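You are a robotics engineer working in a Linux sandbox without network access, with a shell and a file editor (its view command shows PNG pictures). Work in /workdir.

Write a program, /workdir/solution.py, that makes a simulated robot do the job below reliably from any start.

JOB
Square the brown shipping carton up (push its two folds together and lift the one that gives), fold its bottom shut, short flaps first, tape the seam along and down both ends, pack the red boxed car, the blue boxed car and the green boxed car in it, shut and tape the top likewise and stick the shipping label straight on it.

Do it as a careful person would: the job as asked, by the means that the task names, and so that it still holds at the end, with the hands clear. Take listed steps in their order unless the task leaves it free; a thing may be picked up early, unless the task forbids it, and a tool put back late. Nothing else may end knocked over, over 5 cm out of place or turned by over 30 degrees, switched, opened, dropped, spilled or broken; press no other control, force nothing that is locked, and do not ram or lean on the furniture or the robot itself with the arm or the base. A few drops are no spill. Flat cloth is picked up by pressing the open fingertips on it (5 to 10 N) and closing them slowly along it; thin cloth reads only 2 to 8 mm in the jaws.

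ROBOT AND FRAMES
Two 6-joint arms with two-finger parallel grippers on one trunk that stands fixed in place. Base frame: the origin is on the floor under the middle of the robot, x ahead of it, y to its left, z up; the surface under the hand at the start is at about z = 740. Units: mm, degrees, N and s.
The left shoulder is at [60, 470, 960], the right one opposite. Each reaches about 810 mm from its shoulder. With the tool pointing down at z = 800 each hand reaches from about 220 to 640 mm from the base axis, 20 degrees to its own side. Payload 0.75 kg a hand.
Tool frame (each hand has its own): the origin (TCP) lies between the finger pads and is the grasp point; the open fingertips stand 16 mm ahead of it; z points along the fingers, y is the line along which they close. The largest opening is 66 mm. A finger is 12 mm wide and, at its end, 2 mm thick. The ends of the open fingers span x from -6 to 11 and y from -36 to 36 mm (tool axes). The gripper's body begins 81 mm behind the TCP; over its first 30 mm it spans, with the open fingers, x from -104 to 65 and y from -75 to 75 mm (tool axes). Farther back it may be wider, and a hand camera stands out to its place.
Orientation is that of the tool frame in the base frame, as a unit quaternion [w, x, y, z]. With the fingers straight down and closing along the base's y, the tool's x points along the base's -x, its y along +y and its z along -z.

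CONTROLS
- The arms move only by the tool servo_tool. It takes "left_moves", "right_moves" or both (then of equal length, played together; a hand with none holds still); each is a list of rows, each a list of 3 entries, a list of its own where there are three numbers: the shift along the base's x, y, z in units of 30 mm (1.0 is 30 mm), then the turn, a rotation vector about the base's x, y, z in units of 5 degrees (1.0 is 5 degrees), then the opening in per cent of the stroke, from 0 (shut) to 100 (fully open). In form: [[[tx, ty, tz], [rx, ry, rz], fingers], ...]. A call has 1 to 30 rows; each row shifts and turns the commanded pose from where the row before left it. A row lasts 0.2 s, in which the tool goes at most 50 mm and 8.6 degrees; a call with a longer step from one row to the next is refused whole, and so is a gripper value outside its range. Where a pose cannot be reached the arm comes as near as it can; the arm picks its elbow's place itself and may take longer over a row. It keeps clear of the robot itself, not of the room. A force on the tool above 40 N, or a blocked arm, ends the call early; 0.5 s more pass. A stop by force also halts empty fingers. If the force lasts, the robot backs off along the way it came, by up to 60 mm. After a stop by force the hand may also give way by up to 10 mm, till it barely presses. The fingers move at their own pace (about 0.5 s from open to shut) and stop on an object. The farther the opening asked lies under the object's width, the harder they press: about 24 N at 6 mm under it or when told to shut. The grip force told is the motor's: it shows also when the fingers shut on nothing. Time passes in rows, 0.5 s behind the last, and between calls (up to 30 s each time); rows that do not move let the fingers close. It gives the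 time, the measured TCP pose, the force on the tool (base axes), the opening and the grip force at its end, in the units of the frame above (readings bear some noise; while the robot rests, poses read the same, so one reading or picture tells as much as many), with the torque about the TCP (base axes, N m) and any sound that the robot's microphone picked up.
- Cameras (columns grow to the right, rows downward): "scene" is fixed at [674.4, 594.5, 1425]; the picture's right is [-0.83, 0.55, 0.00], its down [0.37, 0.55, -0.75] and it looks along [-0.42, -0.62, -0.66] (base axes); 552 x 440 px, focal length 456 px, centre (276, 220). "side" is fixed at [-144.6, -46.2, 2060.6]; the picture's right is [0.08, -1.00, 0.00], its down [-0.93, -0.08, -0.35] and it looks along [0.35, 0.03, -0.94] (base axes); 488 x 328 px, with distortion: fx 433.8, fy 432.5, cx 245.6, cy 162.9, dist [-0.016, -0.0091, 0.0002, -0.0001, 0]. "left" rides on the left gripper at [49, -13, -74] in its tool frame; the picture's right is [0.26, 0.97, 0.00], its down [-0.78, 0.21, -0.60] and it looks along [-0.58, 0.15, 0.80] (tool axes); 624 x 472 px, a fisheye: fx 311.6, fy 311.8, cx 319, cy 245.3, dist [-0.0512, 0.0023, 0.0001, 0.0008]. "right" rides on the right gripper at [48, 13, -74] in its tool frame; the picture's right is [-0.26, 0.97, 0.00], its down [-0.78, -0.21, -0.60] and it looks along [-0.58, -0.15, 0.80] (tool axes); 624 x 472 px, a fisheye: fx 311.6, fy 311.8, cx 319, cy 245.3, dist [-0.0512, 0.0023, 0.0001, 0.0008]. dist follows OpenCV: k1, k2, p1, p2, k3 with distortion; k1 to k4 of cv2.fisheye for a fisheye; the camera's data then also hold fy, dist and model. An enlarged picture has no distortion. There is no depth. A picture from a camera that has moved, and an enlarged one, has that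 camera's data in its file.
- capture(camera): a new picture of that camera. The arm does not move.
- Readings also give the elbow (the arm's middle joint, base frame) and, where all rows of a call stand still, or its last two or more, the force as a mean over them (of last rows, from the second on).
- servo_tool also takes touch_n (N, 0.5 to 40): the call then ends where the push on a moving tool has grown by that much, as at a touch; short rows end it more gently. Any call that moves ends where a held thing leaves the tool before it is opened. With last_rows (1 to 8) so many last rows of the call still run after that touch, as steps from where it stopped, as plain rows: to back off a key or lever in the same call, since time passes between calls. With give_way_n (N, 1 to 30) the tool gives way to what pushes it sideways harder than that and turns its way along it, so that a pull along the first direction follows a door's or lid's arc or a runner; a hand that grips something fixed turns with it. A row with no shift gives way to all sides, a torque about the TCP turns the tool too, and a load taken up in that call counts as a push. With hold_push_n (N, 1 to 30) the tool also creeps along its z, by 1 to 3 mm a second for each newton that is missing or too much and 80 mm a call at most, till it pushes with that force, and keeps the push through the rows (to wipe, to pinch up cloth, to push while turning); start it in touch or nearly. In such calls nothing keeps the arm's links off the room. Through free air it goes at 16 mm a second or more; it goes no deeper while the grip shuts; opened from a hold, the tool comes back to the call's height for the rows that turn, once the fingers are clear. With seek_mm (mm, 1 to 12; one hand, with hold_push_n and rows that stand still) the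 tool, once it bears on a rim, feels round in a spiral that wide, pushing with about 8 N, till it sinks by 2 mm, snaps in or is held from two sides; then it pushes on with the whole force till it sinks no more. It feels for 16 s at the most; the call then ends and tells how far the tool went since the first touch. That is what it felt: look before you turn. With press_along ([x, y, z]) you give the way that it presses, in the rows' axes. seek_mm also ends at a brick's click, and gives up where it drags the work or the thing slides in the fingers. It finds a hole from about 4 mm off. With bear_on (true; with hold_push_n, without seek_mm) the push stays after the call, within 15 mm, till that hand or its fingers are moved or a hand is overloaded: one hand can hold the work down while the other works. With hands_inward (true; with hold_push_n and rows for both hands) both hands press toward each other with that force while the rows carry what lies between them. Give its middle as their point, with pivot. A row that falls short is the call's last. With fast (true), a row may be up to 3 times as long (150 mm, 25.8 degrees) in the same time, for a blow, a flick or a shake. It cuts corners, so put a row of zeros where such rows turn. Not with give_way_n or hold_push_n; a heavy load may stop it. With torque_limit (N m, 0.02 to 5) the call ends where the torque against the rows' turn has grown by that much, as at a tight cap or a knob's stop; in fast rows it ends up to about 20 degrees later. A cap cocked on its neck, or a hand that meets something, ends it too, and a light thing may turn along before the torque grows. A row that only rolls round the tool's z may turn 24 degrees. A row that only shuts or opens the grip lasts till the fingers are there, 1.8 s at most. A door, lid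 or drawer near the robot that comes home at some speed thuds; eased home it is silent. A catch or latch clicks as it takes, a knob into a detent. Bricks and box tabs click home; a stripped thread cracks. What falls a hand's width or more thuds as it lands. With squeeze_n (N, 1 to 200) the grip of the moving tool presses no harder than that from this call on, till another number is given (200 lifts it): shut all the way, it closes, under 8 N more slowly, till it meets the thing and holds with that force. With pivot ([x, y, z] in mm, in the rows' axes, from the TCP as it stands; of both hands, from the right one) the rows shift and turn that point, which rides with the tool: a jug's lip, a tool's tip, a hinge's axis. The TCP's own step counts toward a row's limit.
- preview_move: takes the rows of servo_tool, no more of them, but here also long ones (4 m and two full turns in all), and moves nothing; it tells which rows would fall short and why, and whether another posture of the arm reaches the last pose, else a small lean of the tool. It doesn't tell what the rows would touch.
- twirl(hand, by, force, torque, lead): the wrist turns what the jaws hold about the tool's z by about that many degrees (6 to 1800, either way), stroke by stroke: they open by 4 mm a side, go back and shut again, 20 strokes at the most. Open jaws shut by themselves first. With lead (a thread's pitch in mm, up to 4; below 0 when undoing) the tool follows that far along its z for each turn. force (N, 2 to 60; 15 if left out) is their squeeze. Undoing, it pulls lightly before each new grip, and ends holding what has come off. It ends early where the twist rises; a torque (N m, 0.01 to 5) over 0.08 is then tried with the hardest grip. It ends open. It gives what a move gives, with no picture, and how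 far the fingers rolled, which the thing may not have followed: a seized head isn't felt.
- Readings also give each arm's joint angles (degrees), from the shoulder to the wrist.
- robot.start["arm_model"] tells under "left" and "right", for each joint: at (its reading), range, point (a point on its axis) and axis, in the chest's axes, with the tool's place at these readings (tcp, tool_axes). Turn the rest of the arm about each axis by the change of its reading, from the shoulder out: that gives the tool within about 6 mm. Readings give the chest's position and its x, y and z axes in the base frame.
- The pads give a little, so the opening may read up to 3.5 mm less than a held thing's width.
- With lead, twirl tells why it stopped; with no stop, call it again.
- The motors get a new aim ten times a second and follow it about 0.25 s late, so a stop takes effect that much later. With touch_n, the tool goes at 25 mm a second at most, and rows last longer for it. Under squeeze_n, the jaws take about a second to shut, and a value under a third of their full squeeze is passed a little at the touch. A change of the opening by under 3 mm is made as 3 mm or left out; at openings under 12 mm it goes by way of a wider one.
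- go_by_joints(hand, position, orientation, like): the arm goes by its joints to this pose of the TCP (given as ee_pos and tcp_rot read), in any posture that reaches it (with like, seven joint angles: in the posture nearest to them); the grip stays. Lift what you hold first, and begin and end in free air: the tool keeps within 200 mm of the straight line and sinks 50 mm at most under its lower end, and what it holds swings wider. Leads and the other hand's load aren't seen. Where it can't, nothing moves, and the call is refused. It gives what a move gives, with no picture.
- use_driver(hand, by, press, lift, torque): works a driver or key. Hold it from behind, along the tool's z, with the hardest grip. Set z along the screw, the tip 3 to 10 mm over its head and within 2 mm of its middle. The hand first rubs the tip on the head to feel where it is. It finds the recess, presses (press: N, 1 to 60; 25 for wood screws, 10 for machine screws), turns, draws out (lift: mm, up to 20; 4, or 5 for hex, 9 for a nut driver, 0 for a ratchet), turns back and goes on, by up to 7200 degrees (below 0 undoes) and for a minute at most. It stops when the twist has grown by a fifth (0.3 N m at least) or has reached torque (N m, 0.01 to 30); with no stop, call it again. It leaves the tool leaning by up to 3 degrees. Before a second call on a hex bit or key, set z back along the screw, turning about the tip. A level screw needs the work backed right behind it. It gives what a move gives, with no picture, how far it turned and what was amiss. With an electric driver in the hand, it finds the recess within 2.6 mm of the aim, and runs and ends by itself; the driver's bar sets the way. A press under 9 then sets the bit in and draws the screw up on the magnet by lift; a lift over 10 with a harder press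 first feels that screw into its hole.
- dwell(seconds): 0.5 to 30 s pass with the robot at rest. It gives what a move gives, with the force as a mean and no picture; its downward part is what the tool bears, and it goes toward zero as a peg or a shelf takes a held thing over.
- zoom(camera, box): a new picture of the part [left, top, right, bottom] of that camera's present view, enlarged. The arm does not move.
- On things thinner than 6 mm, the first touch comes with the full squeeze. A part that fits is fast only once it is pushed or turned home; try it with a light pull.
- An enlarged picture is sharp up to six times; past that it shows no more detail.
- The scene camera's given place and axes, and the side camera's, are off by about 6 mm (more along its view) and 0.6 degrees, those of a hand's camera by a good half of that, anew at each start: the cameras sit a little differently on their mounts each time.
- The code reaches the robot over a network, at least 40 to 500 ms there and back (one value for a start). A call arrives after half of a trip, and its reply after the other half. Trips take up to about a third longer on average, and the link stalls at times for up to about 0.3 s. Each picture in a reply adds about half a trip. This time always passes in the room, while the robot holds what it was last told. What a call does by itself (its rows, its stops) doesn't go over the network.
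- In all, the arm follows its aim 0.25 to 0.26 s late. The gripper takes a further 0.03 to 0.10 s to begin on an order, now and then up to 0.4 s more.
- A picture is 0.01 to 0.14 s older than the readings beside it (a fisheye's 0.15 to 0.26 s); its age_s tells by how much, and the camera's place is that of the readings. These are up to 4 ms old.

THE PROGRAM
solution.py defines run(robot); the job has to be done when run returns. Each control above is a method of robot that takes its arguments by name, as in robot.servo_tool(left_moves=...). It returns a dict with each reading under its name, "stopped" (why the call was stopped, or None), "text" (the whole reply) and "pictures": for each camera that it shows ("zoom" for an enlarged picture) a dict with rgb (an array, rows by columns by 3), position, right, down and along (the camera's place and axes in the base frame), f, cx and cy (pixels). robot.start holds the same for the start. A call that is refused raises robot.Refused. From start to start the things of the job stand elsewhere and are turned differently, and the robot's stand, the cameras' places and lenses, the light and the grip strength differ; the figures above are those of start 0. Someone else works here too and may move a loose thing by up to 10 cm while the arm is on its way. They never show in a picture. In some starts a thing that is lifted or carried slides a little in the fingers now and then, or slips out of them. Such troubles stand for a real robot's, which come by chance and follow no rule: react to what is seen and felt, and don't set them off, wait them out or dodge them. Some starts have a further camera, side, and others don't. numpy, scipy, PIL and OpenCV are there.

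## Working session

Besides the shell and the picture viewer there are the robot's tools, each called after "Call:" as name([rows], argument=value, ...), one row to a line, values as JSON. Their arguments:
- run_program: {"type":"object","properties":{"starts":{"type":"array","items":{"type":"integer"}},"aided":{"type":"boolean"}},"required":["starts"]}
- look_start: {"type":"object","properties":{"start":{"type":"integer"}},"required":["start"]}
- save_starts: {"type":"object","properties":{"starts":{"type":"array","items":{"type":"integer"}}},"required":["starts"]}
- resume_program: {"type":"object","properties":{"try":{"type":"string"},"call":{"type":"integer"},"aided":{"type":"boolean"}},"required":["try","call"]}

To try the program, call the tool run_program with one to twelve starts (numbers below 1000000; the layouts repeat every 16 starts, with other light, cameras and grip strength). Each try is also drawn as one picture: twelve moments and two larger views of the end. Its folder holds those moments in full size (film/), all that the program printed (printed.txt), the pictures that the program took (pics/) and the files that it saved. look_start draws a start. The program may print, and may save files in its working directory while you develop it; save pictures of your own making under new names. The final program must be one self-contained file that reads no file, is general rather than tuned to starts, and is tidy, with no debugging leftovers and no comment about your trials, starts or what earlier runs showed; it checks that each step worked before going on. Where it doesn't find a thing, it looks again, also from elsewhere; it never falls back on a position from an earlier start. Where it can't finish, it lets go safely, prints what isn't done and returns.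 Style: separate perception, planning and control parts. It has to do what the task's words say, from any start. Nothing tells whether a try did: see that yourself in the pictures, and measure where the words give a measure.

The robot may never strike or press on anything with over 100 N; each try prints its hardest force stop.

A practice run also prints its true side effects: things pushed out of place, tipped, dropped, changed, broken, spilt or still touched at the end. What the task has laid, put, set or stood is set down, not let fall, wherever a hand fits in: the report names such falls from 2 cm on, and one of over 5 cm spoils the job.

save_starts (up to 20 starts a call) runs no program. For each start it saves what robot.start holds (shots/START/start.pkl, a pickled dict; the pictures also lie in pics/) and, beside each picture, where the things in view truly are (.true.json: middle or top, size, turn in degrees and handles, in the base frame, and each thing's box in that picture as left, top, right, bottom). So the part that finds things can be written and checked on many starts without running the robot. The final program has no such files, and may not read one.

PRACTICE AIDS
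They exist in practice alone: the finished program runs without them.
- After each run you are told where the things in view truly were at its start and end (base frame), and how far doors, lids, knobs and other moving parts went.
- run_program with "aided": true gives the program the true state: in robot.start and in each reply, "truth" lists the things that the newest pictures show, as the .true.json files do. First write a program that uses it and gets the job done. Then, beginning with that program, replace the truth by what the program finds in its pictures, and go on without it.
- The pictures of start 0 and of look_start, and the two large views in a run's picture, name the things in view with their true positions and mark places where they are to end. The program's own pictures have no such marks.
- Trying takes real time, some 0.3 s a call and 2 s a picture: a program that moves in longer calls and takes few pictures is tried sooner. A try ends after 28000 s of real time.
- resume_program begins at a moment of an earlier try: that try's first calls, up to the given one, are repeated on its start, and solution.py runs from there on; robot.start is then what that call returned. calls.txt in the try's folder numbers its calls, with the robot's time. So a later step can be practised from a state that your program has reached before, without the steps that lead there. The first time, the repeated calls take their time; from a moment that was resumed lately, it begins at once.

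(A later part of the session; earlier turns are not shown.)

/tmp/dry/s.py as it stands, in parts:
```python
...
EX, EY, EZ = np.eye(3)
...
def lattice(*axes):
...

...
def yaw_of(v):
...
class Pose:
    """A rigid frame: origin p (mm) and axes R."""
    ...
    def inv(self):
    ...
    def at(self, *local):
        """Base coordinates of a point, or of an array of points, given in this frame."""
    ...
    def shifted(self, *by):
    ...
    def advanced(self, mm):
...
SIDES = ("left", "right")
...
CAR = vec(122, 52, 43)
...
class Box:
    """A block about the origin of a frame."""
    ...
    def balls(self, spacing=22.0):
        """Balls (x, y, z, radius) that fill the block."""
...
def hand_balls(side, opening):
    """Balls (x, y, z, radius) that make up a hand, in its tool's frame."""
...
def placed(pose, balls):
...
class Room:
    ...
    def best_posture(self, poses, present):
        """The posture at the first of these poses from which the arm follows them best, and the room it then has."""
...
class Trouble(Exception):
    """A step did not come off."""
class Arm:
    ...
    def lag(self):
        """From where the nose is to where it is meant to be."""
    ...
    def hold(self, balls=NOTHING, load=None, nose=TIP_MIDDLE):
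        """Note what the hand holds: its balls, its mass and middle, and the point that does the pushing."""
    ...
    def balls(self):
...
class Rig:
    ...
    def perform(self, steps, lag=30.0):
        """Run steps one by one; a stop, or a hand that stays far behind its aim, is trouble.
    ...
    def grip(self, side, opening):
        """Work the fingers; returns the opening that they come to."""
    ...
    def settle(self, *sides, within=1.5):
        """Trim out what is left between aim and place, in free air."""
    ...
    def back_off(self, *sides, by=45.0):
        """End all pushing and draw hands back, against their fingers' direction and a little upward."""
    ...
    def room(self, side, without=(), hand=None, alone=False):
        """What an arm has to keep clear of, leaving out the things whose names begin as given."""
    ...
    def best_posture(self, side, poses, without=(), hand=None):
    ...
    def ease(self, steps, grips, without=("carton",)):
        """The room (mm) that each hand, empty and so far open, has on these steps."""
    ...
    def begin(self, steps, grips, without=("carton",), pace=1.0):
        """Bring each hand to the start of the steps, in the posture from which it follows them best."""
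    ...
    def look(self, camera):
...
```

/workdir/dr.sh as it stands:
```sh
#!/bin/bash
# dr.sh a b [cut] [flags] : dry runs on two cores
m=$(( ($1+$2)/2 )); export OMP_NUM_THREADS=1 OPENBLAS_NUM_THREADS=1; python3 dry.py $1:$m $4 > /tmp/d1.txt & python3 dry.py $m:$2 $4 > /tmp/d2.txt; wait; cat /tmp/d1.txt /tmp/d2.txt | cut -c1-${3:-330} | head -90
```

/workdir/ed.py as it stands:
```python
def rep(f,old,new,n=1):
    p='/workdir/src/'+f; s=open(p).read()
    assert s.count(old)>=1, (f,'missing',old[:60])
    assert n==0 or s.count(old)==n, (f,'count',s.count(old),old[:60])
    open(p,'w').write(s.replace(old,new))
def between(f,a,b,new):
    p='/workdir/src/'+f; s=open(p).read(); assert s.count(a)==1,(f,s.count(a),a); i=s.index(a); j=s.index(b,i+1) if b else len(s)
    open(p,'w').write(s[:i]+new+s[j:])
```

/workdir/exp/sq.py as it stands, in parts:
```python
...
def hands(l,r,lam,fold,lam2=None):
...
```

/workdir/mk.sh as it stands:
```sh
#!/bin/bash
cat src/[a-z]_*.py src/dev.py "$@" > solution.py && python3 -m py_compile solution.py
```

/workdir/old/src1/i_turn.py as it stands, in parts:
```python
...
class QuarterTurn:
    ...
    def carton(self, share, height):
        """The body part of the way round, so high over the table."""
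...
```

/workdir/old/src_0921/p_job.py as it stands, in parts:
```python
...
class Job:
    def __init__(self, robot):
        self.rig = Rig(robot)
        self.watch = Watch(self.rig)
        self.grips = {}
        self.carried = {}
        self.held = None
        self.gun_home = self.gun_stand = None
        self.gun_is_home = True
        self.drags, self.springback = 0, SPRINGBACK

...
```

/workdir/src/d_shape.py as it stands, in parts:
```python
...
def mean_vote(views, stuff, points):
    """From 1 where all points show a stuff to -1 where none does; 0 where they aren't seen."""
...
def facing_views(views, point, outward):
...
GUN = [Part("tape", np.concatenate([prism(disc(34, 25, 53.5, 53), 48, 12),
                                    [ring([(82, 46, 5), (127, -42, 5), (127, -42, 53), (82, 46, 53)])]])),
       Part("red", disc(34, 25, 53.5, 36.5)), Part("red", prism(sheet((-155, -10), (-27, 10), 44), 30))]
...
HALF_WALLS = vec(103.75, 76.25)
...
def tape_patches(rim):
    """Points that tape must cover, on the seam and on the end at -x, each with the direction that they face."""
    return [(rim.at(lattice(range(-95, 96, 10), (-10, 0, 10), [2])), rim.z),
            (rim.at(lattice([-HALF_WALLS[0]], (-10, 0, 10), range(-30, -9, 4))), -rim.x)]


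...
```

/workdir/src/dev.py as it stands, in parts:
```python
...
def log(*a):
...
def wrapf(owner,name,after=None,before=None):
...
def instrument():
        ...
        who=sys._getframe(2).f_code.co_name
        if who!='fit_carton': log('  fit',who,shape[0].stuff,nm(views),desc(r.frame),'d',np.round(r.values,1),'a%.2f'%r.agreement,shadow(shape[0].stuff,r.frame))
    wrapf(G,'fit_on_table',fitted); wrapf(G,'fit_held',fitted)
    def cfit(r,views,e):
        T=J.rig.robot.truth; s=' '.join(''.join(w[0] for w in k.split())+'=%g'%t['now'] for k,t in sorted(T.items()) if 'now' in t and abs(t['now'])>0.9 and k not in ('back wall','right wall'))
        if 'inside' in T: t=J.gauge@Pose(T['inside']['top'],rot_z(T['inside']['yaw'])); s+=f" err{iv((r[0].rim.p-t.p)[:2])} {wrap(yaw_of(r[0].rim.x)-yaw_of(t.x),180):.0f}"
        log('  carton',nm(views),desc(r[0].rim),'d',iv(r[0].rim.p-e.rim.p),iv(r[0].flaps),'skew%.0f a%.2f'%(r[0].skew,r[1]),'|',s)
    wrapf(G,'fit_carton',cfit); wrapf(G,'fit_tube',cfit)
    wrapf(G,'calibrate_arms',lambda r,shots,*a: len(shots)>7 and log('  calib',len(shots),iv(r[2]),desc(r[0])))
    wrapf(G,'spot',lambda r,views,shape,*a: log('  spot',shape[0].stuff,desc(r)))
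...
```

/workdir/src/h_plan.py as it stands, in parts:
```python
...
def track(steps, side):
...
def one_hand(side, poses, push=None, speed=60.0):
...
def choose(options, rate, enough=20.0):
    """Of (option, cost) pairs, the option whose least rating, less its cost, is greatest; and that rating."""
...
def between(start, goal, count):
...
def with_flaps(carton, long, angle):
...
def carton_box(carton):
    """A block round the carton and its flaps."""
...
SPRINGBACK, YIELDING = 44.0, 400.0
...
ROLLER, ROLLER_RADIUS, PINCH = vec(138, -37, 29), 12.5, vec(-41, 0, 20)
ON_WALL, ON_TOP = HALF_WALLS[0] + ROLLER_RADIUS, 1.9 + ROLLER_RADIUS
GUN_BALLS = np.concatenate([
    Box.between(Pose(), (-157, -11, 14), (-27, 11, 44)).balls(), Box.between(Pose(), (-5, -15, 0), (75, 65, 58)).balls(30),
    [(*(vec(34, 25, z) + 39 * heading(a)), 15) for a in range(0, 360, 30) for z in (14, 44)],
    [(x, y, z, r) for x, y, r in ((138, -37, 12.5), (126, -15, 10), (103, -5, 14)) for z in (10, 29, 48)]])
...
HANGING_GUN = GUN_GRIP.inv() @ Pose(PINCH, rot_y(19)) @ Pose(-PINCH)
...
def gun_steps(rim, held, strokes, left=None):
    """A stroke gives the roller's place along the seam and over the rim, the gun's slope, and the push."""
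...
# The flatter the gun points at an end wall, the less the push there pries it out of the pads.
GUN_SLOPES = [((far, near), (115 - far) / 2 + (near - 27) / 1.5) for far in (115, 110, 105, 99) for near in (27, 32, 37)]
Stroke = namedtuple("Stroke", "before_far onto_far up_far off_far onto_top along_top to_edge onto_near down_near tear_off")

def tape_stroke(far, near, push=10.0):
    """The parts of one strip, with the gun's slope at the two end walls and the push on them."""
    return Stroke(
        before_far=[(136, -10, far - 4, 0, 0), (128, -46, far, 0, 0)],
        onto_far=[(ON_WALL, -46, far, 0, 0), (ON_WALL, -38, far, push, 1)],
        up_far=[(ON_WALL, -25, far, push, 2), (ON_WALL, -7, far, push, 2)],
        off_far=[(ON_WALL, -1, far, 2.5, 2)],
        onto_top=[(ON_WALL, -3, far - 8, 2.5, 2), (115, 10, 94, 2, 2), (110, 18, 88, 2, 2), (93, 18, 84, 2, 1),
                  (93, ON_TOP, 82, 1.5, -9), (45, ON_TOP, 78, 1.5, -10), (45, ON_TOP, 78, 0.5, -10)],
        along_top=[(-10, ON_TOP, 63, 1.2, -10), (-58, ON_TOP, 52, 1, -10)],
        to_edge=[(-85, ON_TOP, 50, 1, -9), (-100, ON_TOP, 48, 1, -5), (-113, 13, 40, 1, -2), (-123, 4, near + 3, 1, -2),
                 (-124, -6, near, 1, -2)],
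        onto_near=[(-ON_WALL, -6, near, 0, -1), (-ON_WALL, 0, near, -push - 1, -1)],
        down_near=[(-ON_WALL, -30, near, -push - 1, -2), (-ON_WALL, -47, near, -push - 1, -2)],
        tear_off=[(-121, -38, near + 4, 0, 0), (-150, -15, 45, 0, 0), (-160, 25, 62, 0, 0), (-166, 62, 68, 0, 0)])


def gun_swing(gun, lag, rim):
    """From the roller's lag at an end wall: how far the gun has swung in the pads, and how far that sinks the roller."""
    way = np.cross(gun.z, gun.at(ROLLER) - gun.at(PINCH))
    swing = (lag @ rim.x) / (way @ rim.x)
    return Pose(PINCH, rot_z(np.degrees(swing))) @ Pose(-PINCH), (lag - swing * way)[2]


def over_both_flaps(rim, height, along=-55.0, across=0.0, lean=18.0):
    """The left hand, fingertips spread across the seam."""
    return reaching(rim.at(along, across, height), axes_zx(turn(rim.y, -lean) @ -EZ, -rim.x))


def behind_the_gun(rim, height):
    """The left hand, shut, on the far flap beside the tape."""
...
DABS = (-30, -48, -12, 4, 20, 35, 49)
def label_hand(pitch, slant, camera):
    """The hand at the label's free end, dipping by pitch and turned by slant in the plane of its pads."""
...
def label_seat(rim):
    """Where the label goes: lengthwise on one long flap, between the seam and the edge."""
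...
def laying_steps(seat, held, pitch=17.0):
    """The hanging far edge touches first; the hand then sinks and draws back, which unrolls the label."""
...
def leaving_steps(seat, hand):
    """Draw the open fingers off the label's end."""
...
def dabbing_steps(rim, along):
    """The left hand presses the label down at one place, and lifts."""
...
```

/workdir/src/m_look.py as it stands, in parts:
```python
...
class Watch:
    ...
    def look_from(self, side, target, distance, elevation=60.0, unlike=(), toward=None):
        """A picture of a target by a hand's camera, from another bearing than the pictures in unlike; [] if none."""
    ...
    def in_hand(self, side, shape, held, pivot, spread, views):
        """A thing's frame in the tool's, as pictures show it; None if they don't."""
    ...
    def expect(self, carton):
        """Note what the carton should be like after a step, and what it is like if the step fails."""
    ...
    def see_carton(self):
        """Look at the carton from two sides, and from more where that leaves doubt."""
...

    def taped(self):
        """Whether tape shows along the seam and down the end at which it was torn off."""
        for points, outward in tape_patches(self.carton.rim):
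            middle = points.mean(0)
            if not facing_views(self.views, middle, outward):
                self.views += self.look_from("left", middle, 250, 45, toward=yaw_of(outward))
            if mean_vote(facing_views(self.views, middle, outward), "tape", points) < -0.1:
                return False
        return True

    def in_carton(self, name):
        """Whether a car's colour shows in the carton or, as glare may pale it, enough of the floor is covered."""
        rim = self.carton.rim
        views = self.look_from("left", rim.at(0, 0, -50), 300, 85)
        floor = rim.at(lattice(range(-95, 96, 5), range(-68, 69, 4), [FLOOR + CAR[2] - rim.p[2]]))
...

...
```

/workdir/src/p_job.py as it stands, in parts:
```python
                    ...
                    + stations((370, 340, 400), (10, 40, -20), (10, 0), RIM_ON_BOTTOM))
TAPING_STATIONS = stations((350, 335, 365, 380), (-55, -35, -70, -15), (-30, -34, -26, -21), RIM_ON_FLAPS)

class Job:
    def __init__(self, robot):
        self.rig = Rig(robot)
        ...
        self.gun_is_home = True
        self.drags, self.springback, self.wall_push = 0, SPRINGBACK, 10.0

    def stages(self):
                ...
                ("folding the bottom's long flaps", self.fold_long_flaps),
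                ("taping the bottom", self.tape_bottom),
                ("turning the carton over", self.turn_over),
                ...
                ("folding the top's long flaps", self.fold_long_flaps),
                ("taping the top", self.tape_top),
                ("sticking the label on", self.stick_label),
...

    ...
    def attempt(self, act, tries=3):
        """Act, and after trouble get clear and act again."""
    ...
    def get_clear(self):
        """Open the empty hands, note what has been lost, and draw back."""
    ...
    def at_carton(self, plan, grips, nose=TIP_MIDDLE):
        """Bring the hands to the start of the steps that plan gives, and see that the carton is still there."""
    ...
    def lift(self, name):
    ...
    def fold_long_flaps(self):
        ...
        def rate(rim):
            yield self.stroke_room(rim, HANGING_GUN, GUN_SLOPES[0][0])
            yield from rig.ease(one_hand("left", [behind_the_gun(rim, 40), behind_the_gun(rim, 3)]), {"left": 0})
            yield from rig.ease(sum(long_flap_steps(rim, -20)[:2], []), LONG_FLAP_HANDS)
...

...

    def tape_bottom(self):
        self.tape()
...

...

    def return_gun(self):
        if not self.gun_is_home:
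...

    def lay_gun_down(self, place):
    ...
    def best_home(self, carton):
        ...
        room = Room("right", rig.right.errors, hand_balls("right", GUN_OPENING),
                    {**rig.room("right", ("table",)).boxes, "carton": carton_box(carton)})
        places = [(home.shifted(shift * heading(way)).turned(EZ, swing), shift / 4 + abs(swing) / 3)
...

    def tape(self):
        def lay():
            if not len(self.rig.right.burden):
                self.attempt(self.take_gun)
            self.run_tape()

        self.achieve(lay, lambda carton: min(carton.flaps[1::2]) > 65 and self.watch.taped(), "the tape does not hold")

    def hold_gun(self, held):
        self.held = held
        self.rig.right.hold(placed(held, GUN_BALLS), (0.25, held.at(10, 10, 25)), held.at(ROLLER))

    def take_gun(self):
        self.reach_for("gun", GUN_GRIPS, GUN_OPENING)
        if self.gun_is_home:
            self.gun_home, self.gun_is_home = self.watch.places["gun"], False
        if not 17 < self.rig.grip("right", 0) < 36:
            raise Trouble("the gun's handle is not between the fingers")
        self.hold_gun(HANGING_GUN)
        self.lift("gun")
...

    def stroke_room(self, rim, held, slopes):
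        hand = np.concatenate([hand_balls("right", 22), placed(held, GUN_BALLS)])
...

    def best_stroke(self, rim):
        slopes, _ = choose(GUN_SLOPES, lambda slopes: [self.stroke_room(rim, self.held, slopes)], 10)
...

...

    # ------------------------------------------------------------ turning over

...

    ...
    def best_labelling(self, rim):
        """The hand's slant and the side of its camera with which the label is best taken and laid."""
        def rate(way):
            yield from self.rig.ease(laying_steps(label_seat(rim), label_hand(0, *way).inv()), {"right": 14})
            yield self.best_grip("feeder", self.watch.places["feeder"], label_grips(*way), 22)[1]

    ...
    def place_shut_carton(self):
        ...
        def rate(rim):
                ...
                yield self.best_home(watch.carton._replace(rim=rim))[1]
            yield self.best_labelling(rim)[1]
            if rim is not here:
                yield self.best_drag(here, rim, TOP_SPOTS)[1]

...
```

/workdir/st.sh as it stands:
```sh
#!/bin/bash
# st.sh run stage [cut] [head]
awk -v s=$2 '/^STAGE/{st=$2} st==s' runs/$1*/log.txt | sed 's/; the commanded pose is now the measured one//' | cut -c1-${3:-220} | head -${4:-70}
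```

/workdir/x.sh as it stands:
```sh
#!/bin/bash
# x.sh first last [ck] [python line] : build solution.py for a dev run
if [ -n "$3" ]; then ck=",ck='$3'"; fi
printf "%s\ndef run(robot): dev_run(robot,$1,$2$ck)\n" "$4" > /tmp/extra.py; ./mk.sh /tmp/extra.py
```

View /workdir/m.png

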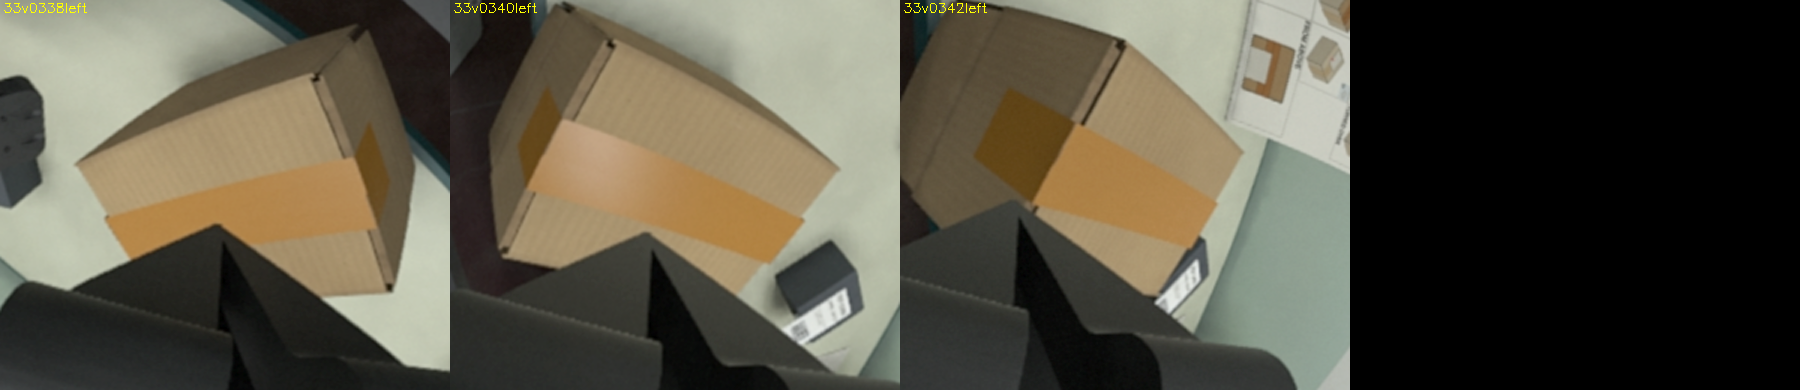

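```bash
cd /workdir && cat > /tmp/e.py <<'E'
from ed import *
between('h_plan.py','def gun_swing(','def over_both_flaps','''def roller_sunk(gun, lag, rim):
    """How far the roller lies below its aim, where the gun has swung in the pads till it lags so at an end wall."""
    way = np.cross(gun.z, gun.at(ROLLER) - gun.at(PINCH))
    return lag[2] - way[2] * (lag @ rim.x) / (way @ rim.x)


''')
rep('h_plan.py','(ON_WALL, -25, far, push, 2), (ON_WALL, -7, far, push, 2)]','(ON_WALL, -28, far, push, 1), (ON_WALL, -10, far, push, 1)]')
rep('h_plan.py','off_far=[(ON_WALL, -1, far, 2.5, 2)]','off_far=[(ON_WALL, -5, far, 2.5, 1), (ON_WALL, -3, far - 8, 1, 1)]')
rep('h_plan.py','onto_top=[(ON_WALL, -3, far - 8, 2.5, 2), (115, 10, 94, 2, 2), (110, 18, 88, 2, 2), (93, 18, 84, 2, 1),','onto_top=[(117, 10, 94, 1, 2), (111, 18, 88, 1, 2), (93, 18, 84, 1.5, 1),')
rep('h_plan.py','def tape_stroke(far, near, push=10.0):','def tape_stroke(far, near, push=0.0):')
between('p_job.py','    def tape_bottom(self):','    def return_gun','')
between('p_job.py','    def tape(self):','    def hold_gun','''    def tape(self):
        """Lay strips, each with a fresh grip, till one is both heard and seen to be whole."""
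        for push in (10, 12, 10):
            self.attempt(self.take_gun)
            try:
                heard = self.run_tape(push)
            except Trouble:
                heard = False
                self.rig.back_off("right", by=100)
                self.get_clear()
            self.lay_gun_down(self.gun_stand or self.gun_home)
            self.watch.see_carton()
            seen = min(self.watch.carton.flaps[1::2]) > 65 and self.watch.taped()
            if heard and seen:
                return
        if not (heard or seen):
            raise Trouble("the tape does not hold")

''')
rep('p_job.py','self.tape_bottom','self.tape'); rep('p_job.py','self.tape_top','self.tape')
rep('p_job.py','''self.drags, self.springback, self.wall_push = 0, SPRINGBACK, 10.0''','''self.drags, self.springback = 0, SPRINGBACK''')
between('p_job.py','    def best_stroke(self, rim):','    # ------------------------------------------------------------ turning over','''    def best_stroke(self, rim, push):
        slopes, _ = choose(GUN_SLOPES, lambda slopes: [self.stroke_room(rim, self.held, slopes)], 10)
        if slopes is None:
            raise Trouble("the seam is out of reach")
        return tape_stroke(*slopes, push)

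    def see_gun_in_hand(self, *cameras):
        views = [self.rig.look(camera) for camera in cameras]
        self.hold_gun(self.watch.in_hand("right", GUN, self.held, PINCH, (3, 0, 4, 0, 6, 3), views) or self.held)

    def run_tape(self, push):
        """Lay a strip up the far end, along the seam and down the near end; true if it is heard to run unbroken."""
        rig, watch, arm = self.rig, self.watch, self.rig.right
        self.at_carton(lambda carton: one_hand("left", [over_both_flaps(carton.rim, h) for h in (65, 3)]), {"left": 54})
        rim = watch.carton.rim
        rig.perform(one_hand("left", [over_both_flaps(rim, 3)], -19 * EZ, 30))
        watch.expect(with_flaps(watch.carton, True, 90))

        def roll(part, left=None, raised=0.0):
            rig.sounds = ""
            rig.perform(gun_steps(rim.shifted(0, 0, raised), self.held, part, left), lag=38)
            return rig.sounds

        def roll_on_wall(onto, along, left):
            return roll(onto, left), roll(along, left, roller_sunk(arm.pose @ self.held, arm.lag(), rim))

        rig.begin(gun_steps(rim, self.held, sum(self.best_stroke(rim, push), [])), {"right": 0}, pace=0.7)
        self.see_gun_in_hand(*SIDES)
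        stroke = self.best_stroke(rim, push)
        roll(stroke.before_far)
        rig.settle("right")
        far = roll_on_wall(stroke.onto_far, stroke.up_far, 3.5 * rim.x - 22 * EZ)
        between_walls = roll(stroke.off_far, -19 * EZ)
        if "rip" not in far[1]:
            raise Trouble("the tape does not catch")
        self.see_gun_in_hand("right")
        between_walls += roll(stroke.onto_top)

        rig.perform(one_hand("left", [rig.left.aim.advanced(-60)], np.zeros(3), 120))
        rig.begin(one_hand("left", [behind_the_gun(rim, 60).shifted(80 * rim.y), behind_the_gun(rim, 3)]), {"left": 0})
        between_walls += roll(stroke.along_top)
        rig.perform(one_hand("left", [behind_the_gun(rim, 30)], speed=100))
        rig.settle("left")
        rig.perform(one_hand("left", [behind_the_gun(rim, 3)], -16 * EZ, 30))
        between_walls += roll(stroke.to_edge, -19 * EZ)
        near = roll_on_wall(stroke.onto_near, stroke.down_near, -3.5 * rim.x - 22 * EZ)
        roll(stroke.tear_off, -19 * EZ)
        rig.perform(one_hand("left", [rig.left.aim.advanced(-60)], np.zeros(3), 120))
        return "rip" in near[1] and "snap" not in far[1] + between_walls + near[0]

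''')
rep('d_shape.py','''on the seam and on the end at -x, each''','''on the seam and on both ends, each''')
rep('d_shape.py','''            (rim.at(lattice([-HALF_WALLS[0]], (-10, 0, 10), range(-30, -9, 4))), -rim.x)]''','''            *[(rim.at(lattice([end * HALF_WALLS[0]], (-10, 0, 10), range(-30, -9, 4))), end * rim.x) for end in (-1, 1)]]''')
between('m_look.py','    def taped(self):','    def in_carton','''    def taped(self):
        """Whether tape shows along the seam and down both ends."""
        for side, (points, outward) in zip(("left", "left", "right"), tape_patches(self.carton.rim)):
            middle = points.mean(0)
            if not facing_views(self.views, middle, outward):
                self.views += self.look_from(side, middle, 250, 45, toward=yaw_of(outward))
            if mean_vote(facing_views(self.views, middle, outward), "tape", points) < -0.1:
                return False
        return True

''')
rep('dev.py',"""    wrapf(G,'calibrate_arms'""","""    wrapf(G,'mean_vote',lambda r,views,stuff,pts: log('  vote',sys._getframe(2).f_code.co_name,stuff,nm(views),'%.2f'%r))
    wrapf(Job,'run_tape',lambda r,*a: log('  heard',r))
    wrapf(G,'calibrate_arms'""")
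E
python3 /tmp/e.py; grep -n -B1 -A12 "^def facing_views\|^def mean_vote" src/*.py | head -50; grep -n -A22 "^def view_posture" src/g_post.py; grep -n "tape_bottom\|tape_top\|WHOLE_STROKE\|run_tape" dry.py src/*.py | cut -c1-140
```

```text
src/d_shape.py-73-
src/d_shape.py:74:def mean_vote(views, stuff, points):
src/d_shape.py-75-    """From 1 where all points show a stuff to -1 where none does; 0 where they aren't seen."""
src/d_shape.py-76-    votes = [sample(ballot(view, stuff), pixels) * view.inside(pixels) for view in views for pixels in [view.pixels(points)]]
src/d_shape.py-77-    return float(np.sum(votes) / (np.abs(votes).sum() + 1))
src/d_shape.py-78-
src/d_shape.py-79-
src/d_shape.py:80:def facing_views(views, point, outward):
src/d_shape.py-81-    return [view for view in views if unit(view.pose.p - point) @ outward > 0.3]
src/d_shape.py-82-
src/d_shape.py-83-
src/d_shape.py-84-def fit_shape(views, model, spread):
src/d_shape.py-85-    """The values, near zero, for which the shape and frame that model gives suit the pictures best."""
src/d_shape.py-86-    spread = np.asarray(spread, float)
src/d_shape.py-87-
src/d_shape.py-88-    def cost(x):
src/d_shape.py-89-        return 3 * x @ x - support(views, *model(x * spread))
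src/d_shape.py-90-
src/d_shape.py-91-    x = np.zeros(len(spread))
src/d_shape.py-92-    for step in (1.0, -0.4, 0.15):
26:def view_posture(room, present, target, distance, elevation, unlike, toward):
27-    """A posture near the present one that sees a target about as asked: not from some bearings, if may be from one."""
28-    found = []
29-    for rise, stretch in ((0, 1.0), (-12, 1.0), (15, 1.0), (0, 1.25), (-20, 1.25), (20, 1.25)):
30-        for direction in range(0, 360, 20):
31-            cost = 2 * abs(rise) + 150 * (stretch - 1) + sum(4 * max(0, 60 - abs(wrap(direction - b))) for b in unlike)
32-            cost += 0 if toward is None else 3 * abs(wrap(direction - toward))
33-            for pose in looking_poses(room.side, target, elevation + rise, distance * stretch, direction, 18.0):
34-                found += [(cost + np.abs(q - present) @ vec(.5, .5, .5, .5, .3, .3) + 100 * (q[4] * present[4] < 0), q)
35-                          for q in room.errors.solutions(pose)
36-                          if joint_margin(q) > 10 and abs(q[3]) < 110 and q[4] > 15 and q[2] > 40]
37-    return next((q for _, q in sorted(found, key=lambda pair: pair[0]) if room.gaps(q).min() > 30), None)
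38-
39-
40-def survey_postures(side, carton, count):
41-    """Postures, as unlike as may be, from which a hand's camera sees the whole flat carton."""
42-    middle = carton.at(SHORT / 2, 0, 10)
43-    found = []
44-    for bearing in range(0, 360, 30):
45-        for elevation, distance in ((85, 290), (62, 290), (42, 330), (65, 380)):
46-            for pose in looking_poses(side, middle, elevation, distance, bearing):
47-                corners = pose.at(HAND_CORNERS)
48-                if (corners[:, 2].min() < TABLE + 140 or carton.local(corners)[:, 1].max() > 170
src/dev.py:150:    wrapf(Job,'run_tape',lambda r,*a: log('  heard',r))
src/p_job.py:439:                heard = self.run_tape(push)
src/p_job.py:483:    def run_tape(self, push):
```

```bash
cd /workdir && sed -i "s/>84$/>84 and n<4/" /tmp/gl.py && ./x.sh 4 5 107 "$(cat /tmp/gl.py)"; python3 -c "import solution"; grep -E "STAGE (4|11)" runs/107_start3[2-7]/log.txt | cut -c1-100
```

```text
runs/107_start32/log.txt:STAGE 4 folding the bottom's long flaps call 239 clock 503.3 cpu 77
runs/107_start32/log.txt:STAGE 11 folding the top's long flaps call 608 clock 1247.6 cpu 135
runs/107_start33/log.txt:STAGE 4 folding the bottom's long flaps call 200 clock 460.0 cpu 62
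runs/107_start33/log.txt:STAGE 11 folding the top's long flaps call 607 clock 1370.1 cpu 122
runs/107_start34/log.txt:STAGE 4 folding the bottom's long flaps call 211 clock 456.4 cpu 64
runs/107_start34/log.txt:STAGE 11 folding the top's long flaps call 538 clock 1132.1 cpu 113
runs/107_start35/log.txt:STAGE 4 folding the bottom's long flaps call 202 clock 441.0 cpu 70
runs/107_start36/log.txt:STAGE 4 folding the bottom's long flaps call 219 clock 497.6 cpu 67
runs/107_start36/log.txt:STAGE 11 folding the top's long flaps call 553 clock 1202.7 cpu 118
runs/107_start37/log.txt:STAGE 4 folding the bottom's long flaps call 194 clock 435.2 cpu 73
runs/107_start37/log.txt:STAGE 11 folding the top's long flaps call 538 clock 1139.3 cpu 126
```

```bash
cd /workdir && ./st.sh 107_start32 7 | cut -c1-210 | head -60
```

```text
STAGE 7 packing the red car call 426 clock 912.6 cpu 108
  chose best_place (384,16,848)6 17
  fit find red 0428l (228,256,762)100 d [ 7.5 23.7 15.6] a0.71 err(-3,-1,0) 0 tilt0
  chose best_grip G(-33,-2,19)(-5,2,-9) -5
  rated best_grip G(-33,-2,19)(-5,2,-9) -5
  chose best_grip G(-14,-3,19)(4,3,-9) 4
  rated best_grip G(-14,-3,19)(4,3,-9) 4
  tight reach_for left 4 5 robot step1.2 (54,26,113,-2,69,154)
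  fit stayed red 0430l (227,256,762)100 d [-1.3 -0.   0.7] a0.61 err(-5,-2,0) 1 tilt0
   do reach_for 2153 #431 (-2,1,0)
   do reach_for 2155 #435 (-1,0,-1)
   grip left 34 55.8
  TROUBLE 436 the red car is not between the fingers @ run:2923 pack:2571 pack_car:2616 shift_car:2600 take_car:2584
   grip left 80.8 65.8
  chose best_place (384,16,848)6 17
  fit find red 0445l (225,256,762)98 d [-2.4  0.7 -1.7] a0.73 err(-4,-1,0) -0 tilt0
  chose best_grip G(-33,-2,19)(-5,2,-9) -8
  rated best_grip G(-33,-2,19)(-5,2,-9) -8
  chose best_grip G(-14,-3,19)(4,3,-9) 1
  rated best_grip G(-14,-3,19)(4,3,-9) 1
  tight reach_for left 1 2 robot step1.2 (55,25,114,-2,68,153)
  fit stayed red 0447l (224,256,762)99 d [-0.9 -0.2  0.6] a0.65 err(-4,-1,0) 0 tilt0
   do reach_for 2153 #448 (0,1,0)
   do reach_for 2155 #451 (-2,1,-1)
   grip left 34 55.1
  TROUBLE 453 the red car is not between the fingers @ run:2923 pack:2571 pack_car:2616 shift_car:2600 take_car:2584
   grip left 80.1 66.0
  chose best_place (384,16,848)6 17
  fit find red 0462l (220,256,762)96 d [-4.1  0.1 -2.8] a0.59 err(-3,-1,0) 0 tilt0
  chose best_grip G(-33,-2,19)(-5,2,-9) -13
  rated best_grip G(-33,-2,19)(-5,2,-9) -13
  chose best_grip G(3,-3,19)(0,3,-10) -5
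  rated best_grip G(3,-3,19)(0,3,-10) -5
  tight reach_for left -5 -8 robot step1.2 (45,12,133,13,44,133)
  fit stayed red 0465l (220,256,762)96 d [-0.5 -0.7 -0.1] a0.68 err(-4,-2,0) 0 tilt0
   do reach_for 2153 #466 (0,-1,0)
    ! 467 servo_tool  ["left hand out of reach, approached as far as the arm can: row 6 (row 6: the arm would meet the robot's body; short by 4.0 mm and 0.0 degrees)"]
   do reach_for 2155 #467 (-1,-1,-4)
    ! 468 servo_tool  ["left hand out of reach, approached as far as the arm can: row 1 (row 1: the arm would meet the robot's body; short by 4.0 mm and 1.0 degrees)"]
    ! 469 servo_tool  ["left hand out of reach, approached as far as the arm can: row 1 (row 1: the arm would meet the robot's body; short by 3.0 mm and 1.0 degrees)"]
   grip left 34 54.9
   do lift 2166 #472 (-3,-1,-8)
  chose shift_car (435,325,762)96 20
   do set_down 2173 #477 (0,-3,-10)
   do set_down 2177 #479 (-3,-2,-7)
  fit stayed red 0484l (438,328,762)97 d [2.7 2.6 0.5] a0.93 err(-2,1,0) -0 tilt0
   do reach_for 2153 #485 (2,0,2)
   do reach_for 2155 #489 (1,-2,-4)
   grip left 34 50.0
   do lift 2166 #494 (-3,3,-4)
  fit in_hand red 0495l (439,324,866)97 d [ 0.9  0.8 -0.2] a0.64 err(-2,0,0) 0 tilt1
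  fit carton_stayed card 0499r (388,18,848)6 d [3.8 2.3 0.4] a0.78 
   do stow_car 2631 #500 (2,2,-10)
  fit in_hand red 0504l (444,25,851)96 d [2.5 2.1 0.2] a0.66 err(1,1,1) 1 tilt31
   do stow_car 2634 #505 (4,3,-5)
   grip left 66.0 66.0
   do stow_car 2637 #508 (-2,2,-7) (-3,0,-10)
```

```bash
cd /workdir && cat > /tmp/e.py <<'E'
from ed import *
between('p_job.py','''        width = rig.grip("left", 34)''','    def shift_car','''        if not 38 < rig.grip("left", 34) < 62:
            raise Trouble(f"the {name} is not between the fingers")
        held = self.grips[name].level.inv()
        arm.hold(Box(held, CAR).balls(), (0.06, held.p))
        self.lift(name)
        size = CAR if arm.opening > 46 else CAR[[0, 2, 1]]
        return held @ Pose((0, 0, (size[2] - CAR[2]) / 2)), size

''')
E
python3 /tmp/e.py; ./dr.sh 6 12 220 | head -60
```

```text
6 1259s cpu89  
   rated best_place (365,-15,848)-26 59 1 29 23 29 28 20 
   rated best_place (365,-15,848)-26 2 29 24 29 29 
   rated place_shut_carton (365,-15,848)-26 -inf 
   rated place_shut_carton (360,60,848)-55 70 -inf 
   rated best_labelling [6 1] 4 3 
   rated best_grip G(-5,-55,12)(1,7,-7) 3 
   tight reach_for right 3 5 carton step0.2 (47,33,100,-65,42,14) 
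   tight take_label right 4 6 joint step4.0 (30,67,42,64,109,151) 
   TROUBLE 466 the right arm cannot reach [436. -90. 868.] @ perf:2874 perform:1688 move:1662 play:1672 row:1609 order:1583 
   GAVE UP Trouble('the right arm cannot reach [436. -90. 868.]')
7 1330s cpu69  
   rated best_grip G(33,0,19)(5,0,-9) -7 
   TROUBLE 503 the left arm cannot reach [ 400. -106.  906.] @ perf:2874 perform:1688 move:1662 play:1672 row:1609 order:1583 
   GAVE UP Trouble('the left arm cannot reach [ 400. -106.  906.]')
8 1355s cpu105  
   rated drag_flat_carton (451,10,749)-106 11 3 28 17 20 
   rated drag_flat_carton (451,10,749)-106 3 30 17 
   rated push_folds (471,80,740)-106 4 30 17 
   rated place_shut_carton (380,-15,848)-30 -inf 
   rated place_shut_carton (360,60,848)-55 73 -inf
9 1350s cpu95  
   rated place_shut_carton (380,-35,848)-34 -inf 
   rated place_shut_carton (360,60,848)-55 73 -inf
10 1369s cpu105  
   rated best_grip G(-33,0,19)(-5,0,-9) -inf 
   rated best_grip G(33,0,19)(5,0,-9) -inf 
   rated place_shut_carton (380,-35,848)-34 -inf 
   rated place_shut_carton (360,60,848)-55 73 -inf 
   WARN swing while holding right
11 1347s cpu84  
   rated best_grip G(-33,0,19)(-5,0,-9) -inf 
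   rated best_grip G(33,0,19)(5,0,-9) -inf 
   rated place_shut_carton (380,-55,848)-34 -inf 
   rated place_shut_carton (360,60,848)-55 73 -inf 
   TROUBLE 508 the left arm cannot reach [ 400. -106.  906.] @ perf:2874 perform:1688 move:1662 play:1672 row:1609 order:1583 
   GAVE UP Trouble('the left arm cannot reach [ 400. -106.  906.]')
```

```bash
cd /workdir && cat > /tmp/e.py <<'E'
from ed import *
rep('p_job.py','''{**rig.room("right", ("table",)).boxes, "carton": carton_box(carton)})''','''{**rig.room("right", ("table", "gun")).boxes, "carton": carton_box(carton)})''')
rep('p_job.py','''            yield from self.rig.ease(laying_steps(label_seat(rim), label_hand(0, *way).inv()), {"right": 14})
''','''            laying = laying_steps(label_seat(rim), label_hand(0, *way).inv())
            yield from self.rig.ease(laying + leaving_steps(label_seat(rim), laying[-1].hands["right"]), {"right": 14})
''')
rep('p_job.py','''            yield self.best_labelling(rim)[1]
''','''            yield from rig.ease(dabbing_steps(rim, DABS[0]) + dabbing_steps(rim, DABS[-1]), {"left": 44})
            yield self.best_labelling(rim)[1]
''')
E
python3 /tmp/e.py; ./dr.sh 0 16 200 | head -90
```

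```text
Still running in the background as job /tmp/bash_jobs.1000/f483a0380b10 (pid 16037).
```

```bash
cat /tmp/bash_jobs.1000/f483a0380b10/stdout | grep -v "rated best_grip" | cut -c1-150
```

```text
0 1395s cpu123  
   rated make_room (295,-335,740)-70 32 24 1 4 
   tight set_down right 4 2 feeder label step0.5 (58,20,123,-30,63,-32) 
   rated drag_flat_carton (407,40,749)-98 -1 3 4 3 5 
   rated best_drag [[105. -40.   0.] 10] 29 5 
   tight drag_flat_carton right 5 6 joint step9.0 (54,35,89,2,47,172) 
   rated drag_flat_carton (407,40,749)-98 4 5 2 
   tight push_folds left 5 5 blue car box step2.0 (27,33,106,25,38,89) 
   tight push_folds right 5 5 feeder label step2.0 (42,32,109,22,29,122) 
   rated push_folds (417,112,740)-98 4 5 3 
   rated best_raising [(380,45,920)-92 left 35 10] 3 3 
   tight stand_up left 3 4 elbow step10.0 (46,46,24,7,102,-44) 
   tight reach_for left 0 -1 robot step1.2 (48,15,127,12,49,124)
1 1388s cpu110 
2 1387s cpu125  
   rated best_place (350,-55,848)-30 44 0 29 18 29 28 20 
   rated best_place (350,-55,848)-30 0 29 18 29 29 
   rated place_shut_carton (330,20,848)-40 37 20 30 -4 18
3 1323s cpu67 
4 1331s cpu77 
5 1338s cpu76  
   rated drag_flat_carton (451,-80,749)-98 2 -0 14 20 20 
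   rated drag_flat_carton (451,-80,749)-98 0 14 20 
   rated push_folds (461,-8,740)-98 1 15 20 
   WARN push_folds left blue car box 1
6 1381s cpu143  
   rated best_place (365,-15,848)-26 59 1 29 23 29 28 20 
   rated best_place (365,-15,848)-26 2 29 24 29 29
7 1372s cpu57  
8 1354s cpu76  
   rated drag_flat_carton (451,10,749)-106 11 3 28 17 20 
   rated drag_flat_carton (451,10,749)-106 3 30 17 
   rated push_folds (471,80,740)-106 4 30 17
9 1350s cpu80 
10 1380s cpu92  
11 1426s cpu118  
12 1348s cpu74  
   tight set_down right 4 7 feeder label step0.2 (48,4,143,-58,41,-54)
13 1386s cpu97  
   rated drag_flat_carton (429,100,749)-106 10 12 19 2 20 
   rated drag_flat_carton (429,100,749)-106 13 20 2 
   rated push_folds (449,170,740)-106 13 20 3 
   rated best_raising [(380,45,920)-92 left 35 10] 29 2 
   tight stand_up left 2 4 elbow step10.0 (46,46,24,7,102,-44) 
   WARN stand_up left arm -2 
   rated best_place (335,-15,848)-26 31 -3 29 18 29 28 20 
   rated best_place (335,-15,848)-26 -3 29 18 29 29 
   rated best_stroke [115 27] -3 
   tight run_tape right -3 -2 robot step26.5 (98,31,65,-49,74,32) 
   rated best_stroke [115 27] -2 
   WARN roll right feeder body -1 
   WARN roll right robot 2
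14 1348s cpu97 
15 1344s cpu97 
```

```bash
cd /workdir && cat > /tmp/e.py <<'E'
from ed import *
between('p_job.py','    def stroke_room(self','    def see_gun_in_hand','''    def best_slopes(self, rim, held):
        hand = np.concatenate([hand_balls("right", 22), placed(held, GUN_BALLS)])

        def rate(slopes):
            poses = track(gun_steps(rim, held, sum(tape_stroke(*slopes), [])), "right")
            yield self.rig.best_posture("right", poses, ("carton", "gun"), hand)[1]

        return choose(GUN_SLOPES.items(), rate, 12)

    def best_stroke(self, rim, push):
        slopes, _ = self.best_slopes(rim, self.held)
        if slopes is None:
            raise Trouble("the seam is out of reach")
        return tape_stroke(*slopes, push)

''')
rep('p_job.py','''            yield self.stroke_room(rim, HANGING_GUN, GUN_SLOPES[0][0])
''','''            slopes, room = self.best_slopes(rim, HANGING_GUN)
            yield room + 4 - GUN_SLOPES.get(slopes, 0)
''')
rep('h_plan.py','''GUN_SLOPES = [((far, near), (115 - far) / 2 + (near - 27) / 1.5) for far in (115, 110, 105, 99) for near in (27, 32, 37)]''','''GUN_SLOPES = {(far, near): (115 - far) / 3 + (near - 27) / 2.5 for far in (115, 108, 100) for near in (27, 32, 37)}''')
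rep('p_job.py','(-55, -35, -70, -15), (-30, -34, -26, -21)','(-55, -35, -70, -15, 5), (-30, -34, -26, -21)')
E
python3 /tmp/e.py; export OMP_NUM_THREADS=1; (python3 dry.py 2:3 -c; python3 dry.py 6:7 -c) > /tmp/d1.txt & (python3 dry.py 13:14 -c; python3 dry.py 9:10 -c) > /tmp/d2.txt; wait; cat /tmp/d1.txt /tmp/d2.txt | grep -E "cpu|slopes|best_place|WARN|TROU|place_shut|run_tape" | cut -c1-120
```

```text
2 1375s cpu134 (400,-335,740)-30:20 (407,70,749)-82:14 (397,142,740)-82:8 [(380,45,920)-92:left:55:25]:20 (380,45,920)-9
6 1381s cpu125 (400,-335,740)-30:20 (385,10,749)-90:11 (385,82,740)-90:8 [(355,10,920)-92:right:55:25]:11 (355,10,920)-9
13 1370s cpu136 (400,-335,740)-30:20 (429,100,749)-106:2 (449,170,740)-106:3 [(380,45,920)-92:left:35:10]:2 (380,45,920)
   WARN stand_up left arm -2
9 1381s cpu144 (400,-335,740)-30:20 (385,-20,749)-74:6 (385,-20,749)-74:7 (365,50,740)-74:7 [(355,10,920)-92:left:55:25]
```

```bash
cd /workdir && cat /tmp/d1.txt /tmp/d2.txt | grep cpu | tr ' ' '\n' | grep -E "^[0-9]+$|,(920|848)\)-[23][0-9]:|^\[(115|108|100)" | tr '\n' ' '; ./x.sh 0 99 "" "$(cat /tmp/gl.py)"; python3 -c "import solution"
```

```text
2 (350,-55,920)-30:16 [115:27]:12 (380,-15,848)-30:14 [108:27]:12 6 (350,-55,920)-30:16 [115:27]:12 (380,-15,848)-30:14 [108:27]:12 13 (350,-55,920)-30:16 [115:27]:12 (350,5,848)-26:9 [108:37]:12 9 (350,-55,920)-30:16 [115:27]:12 (380,-55,848)-30:16 
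```

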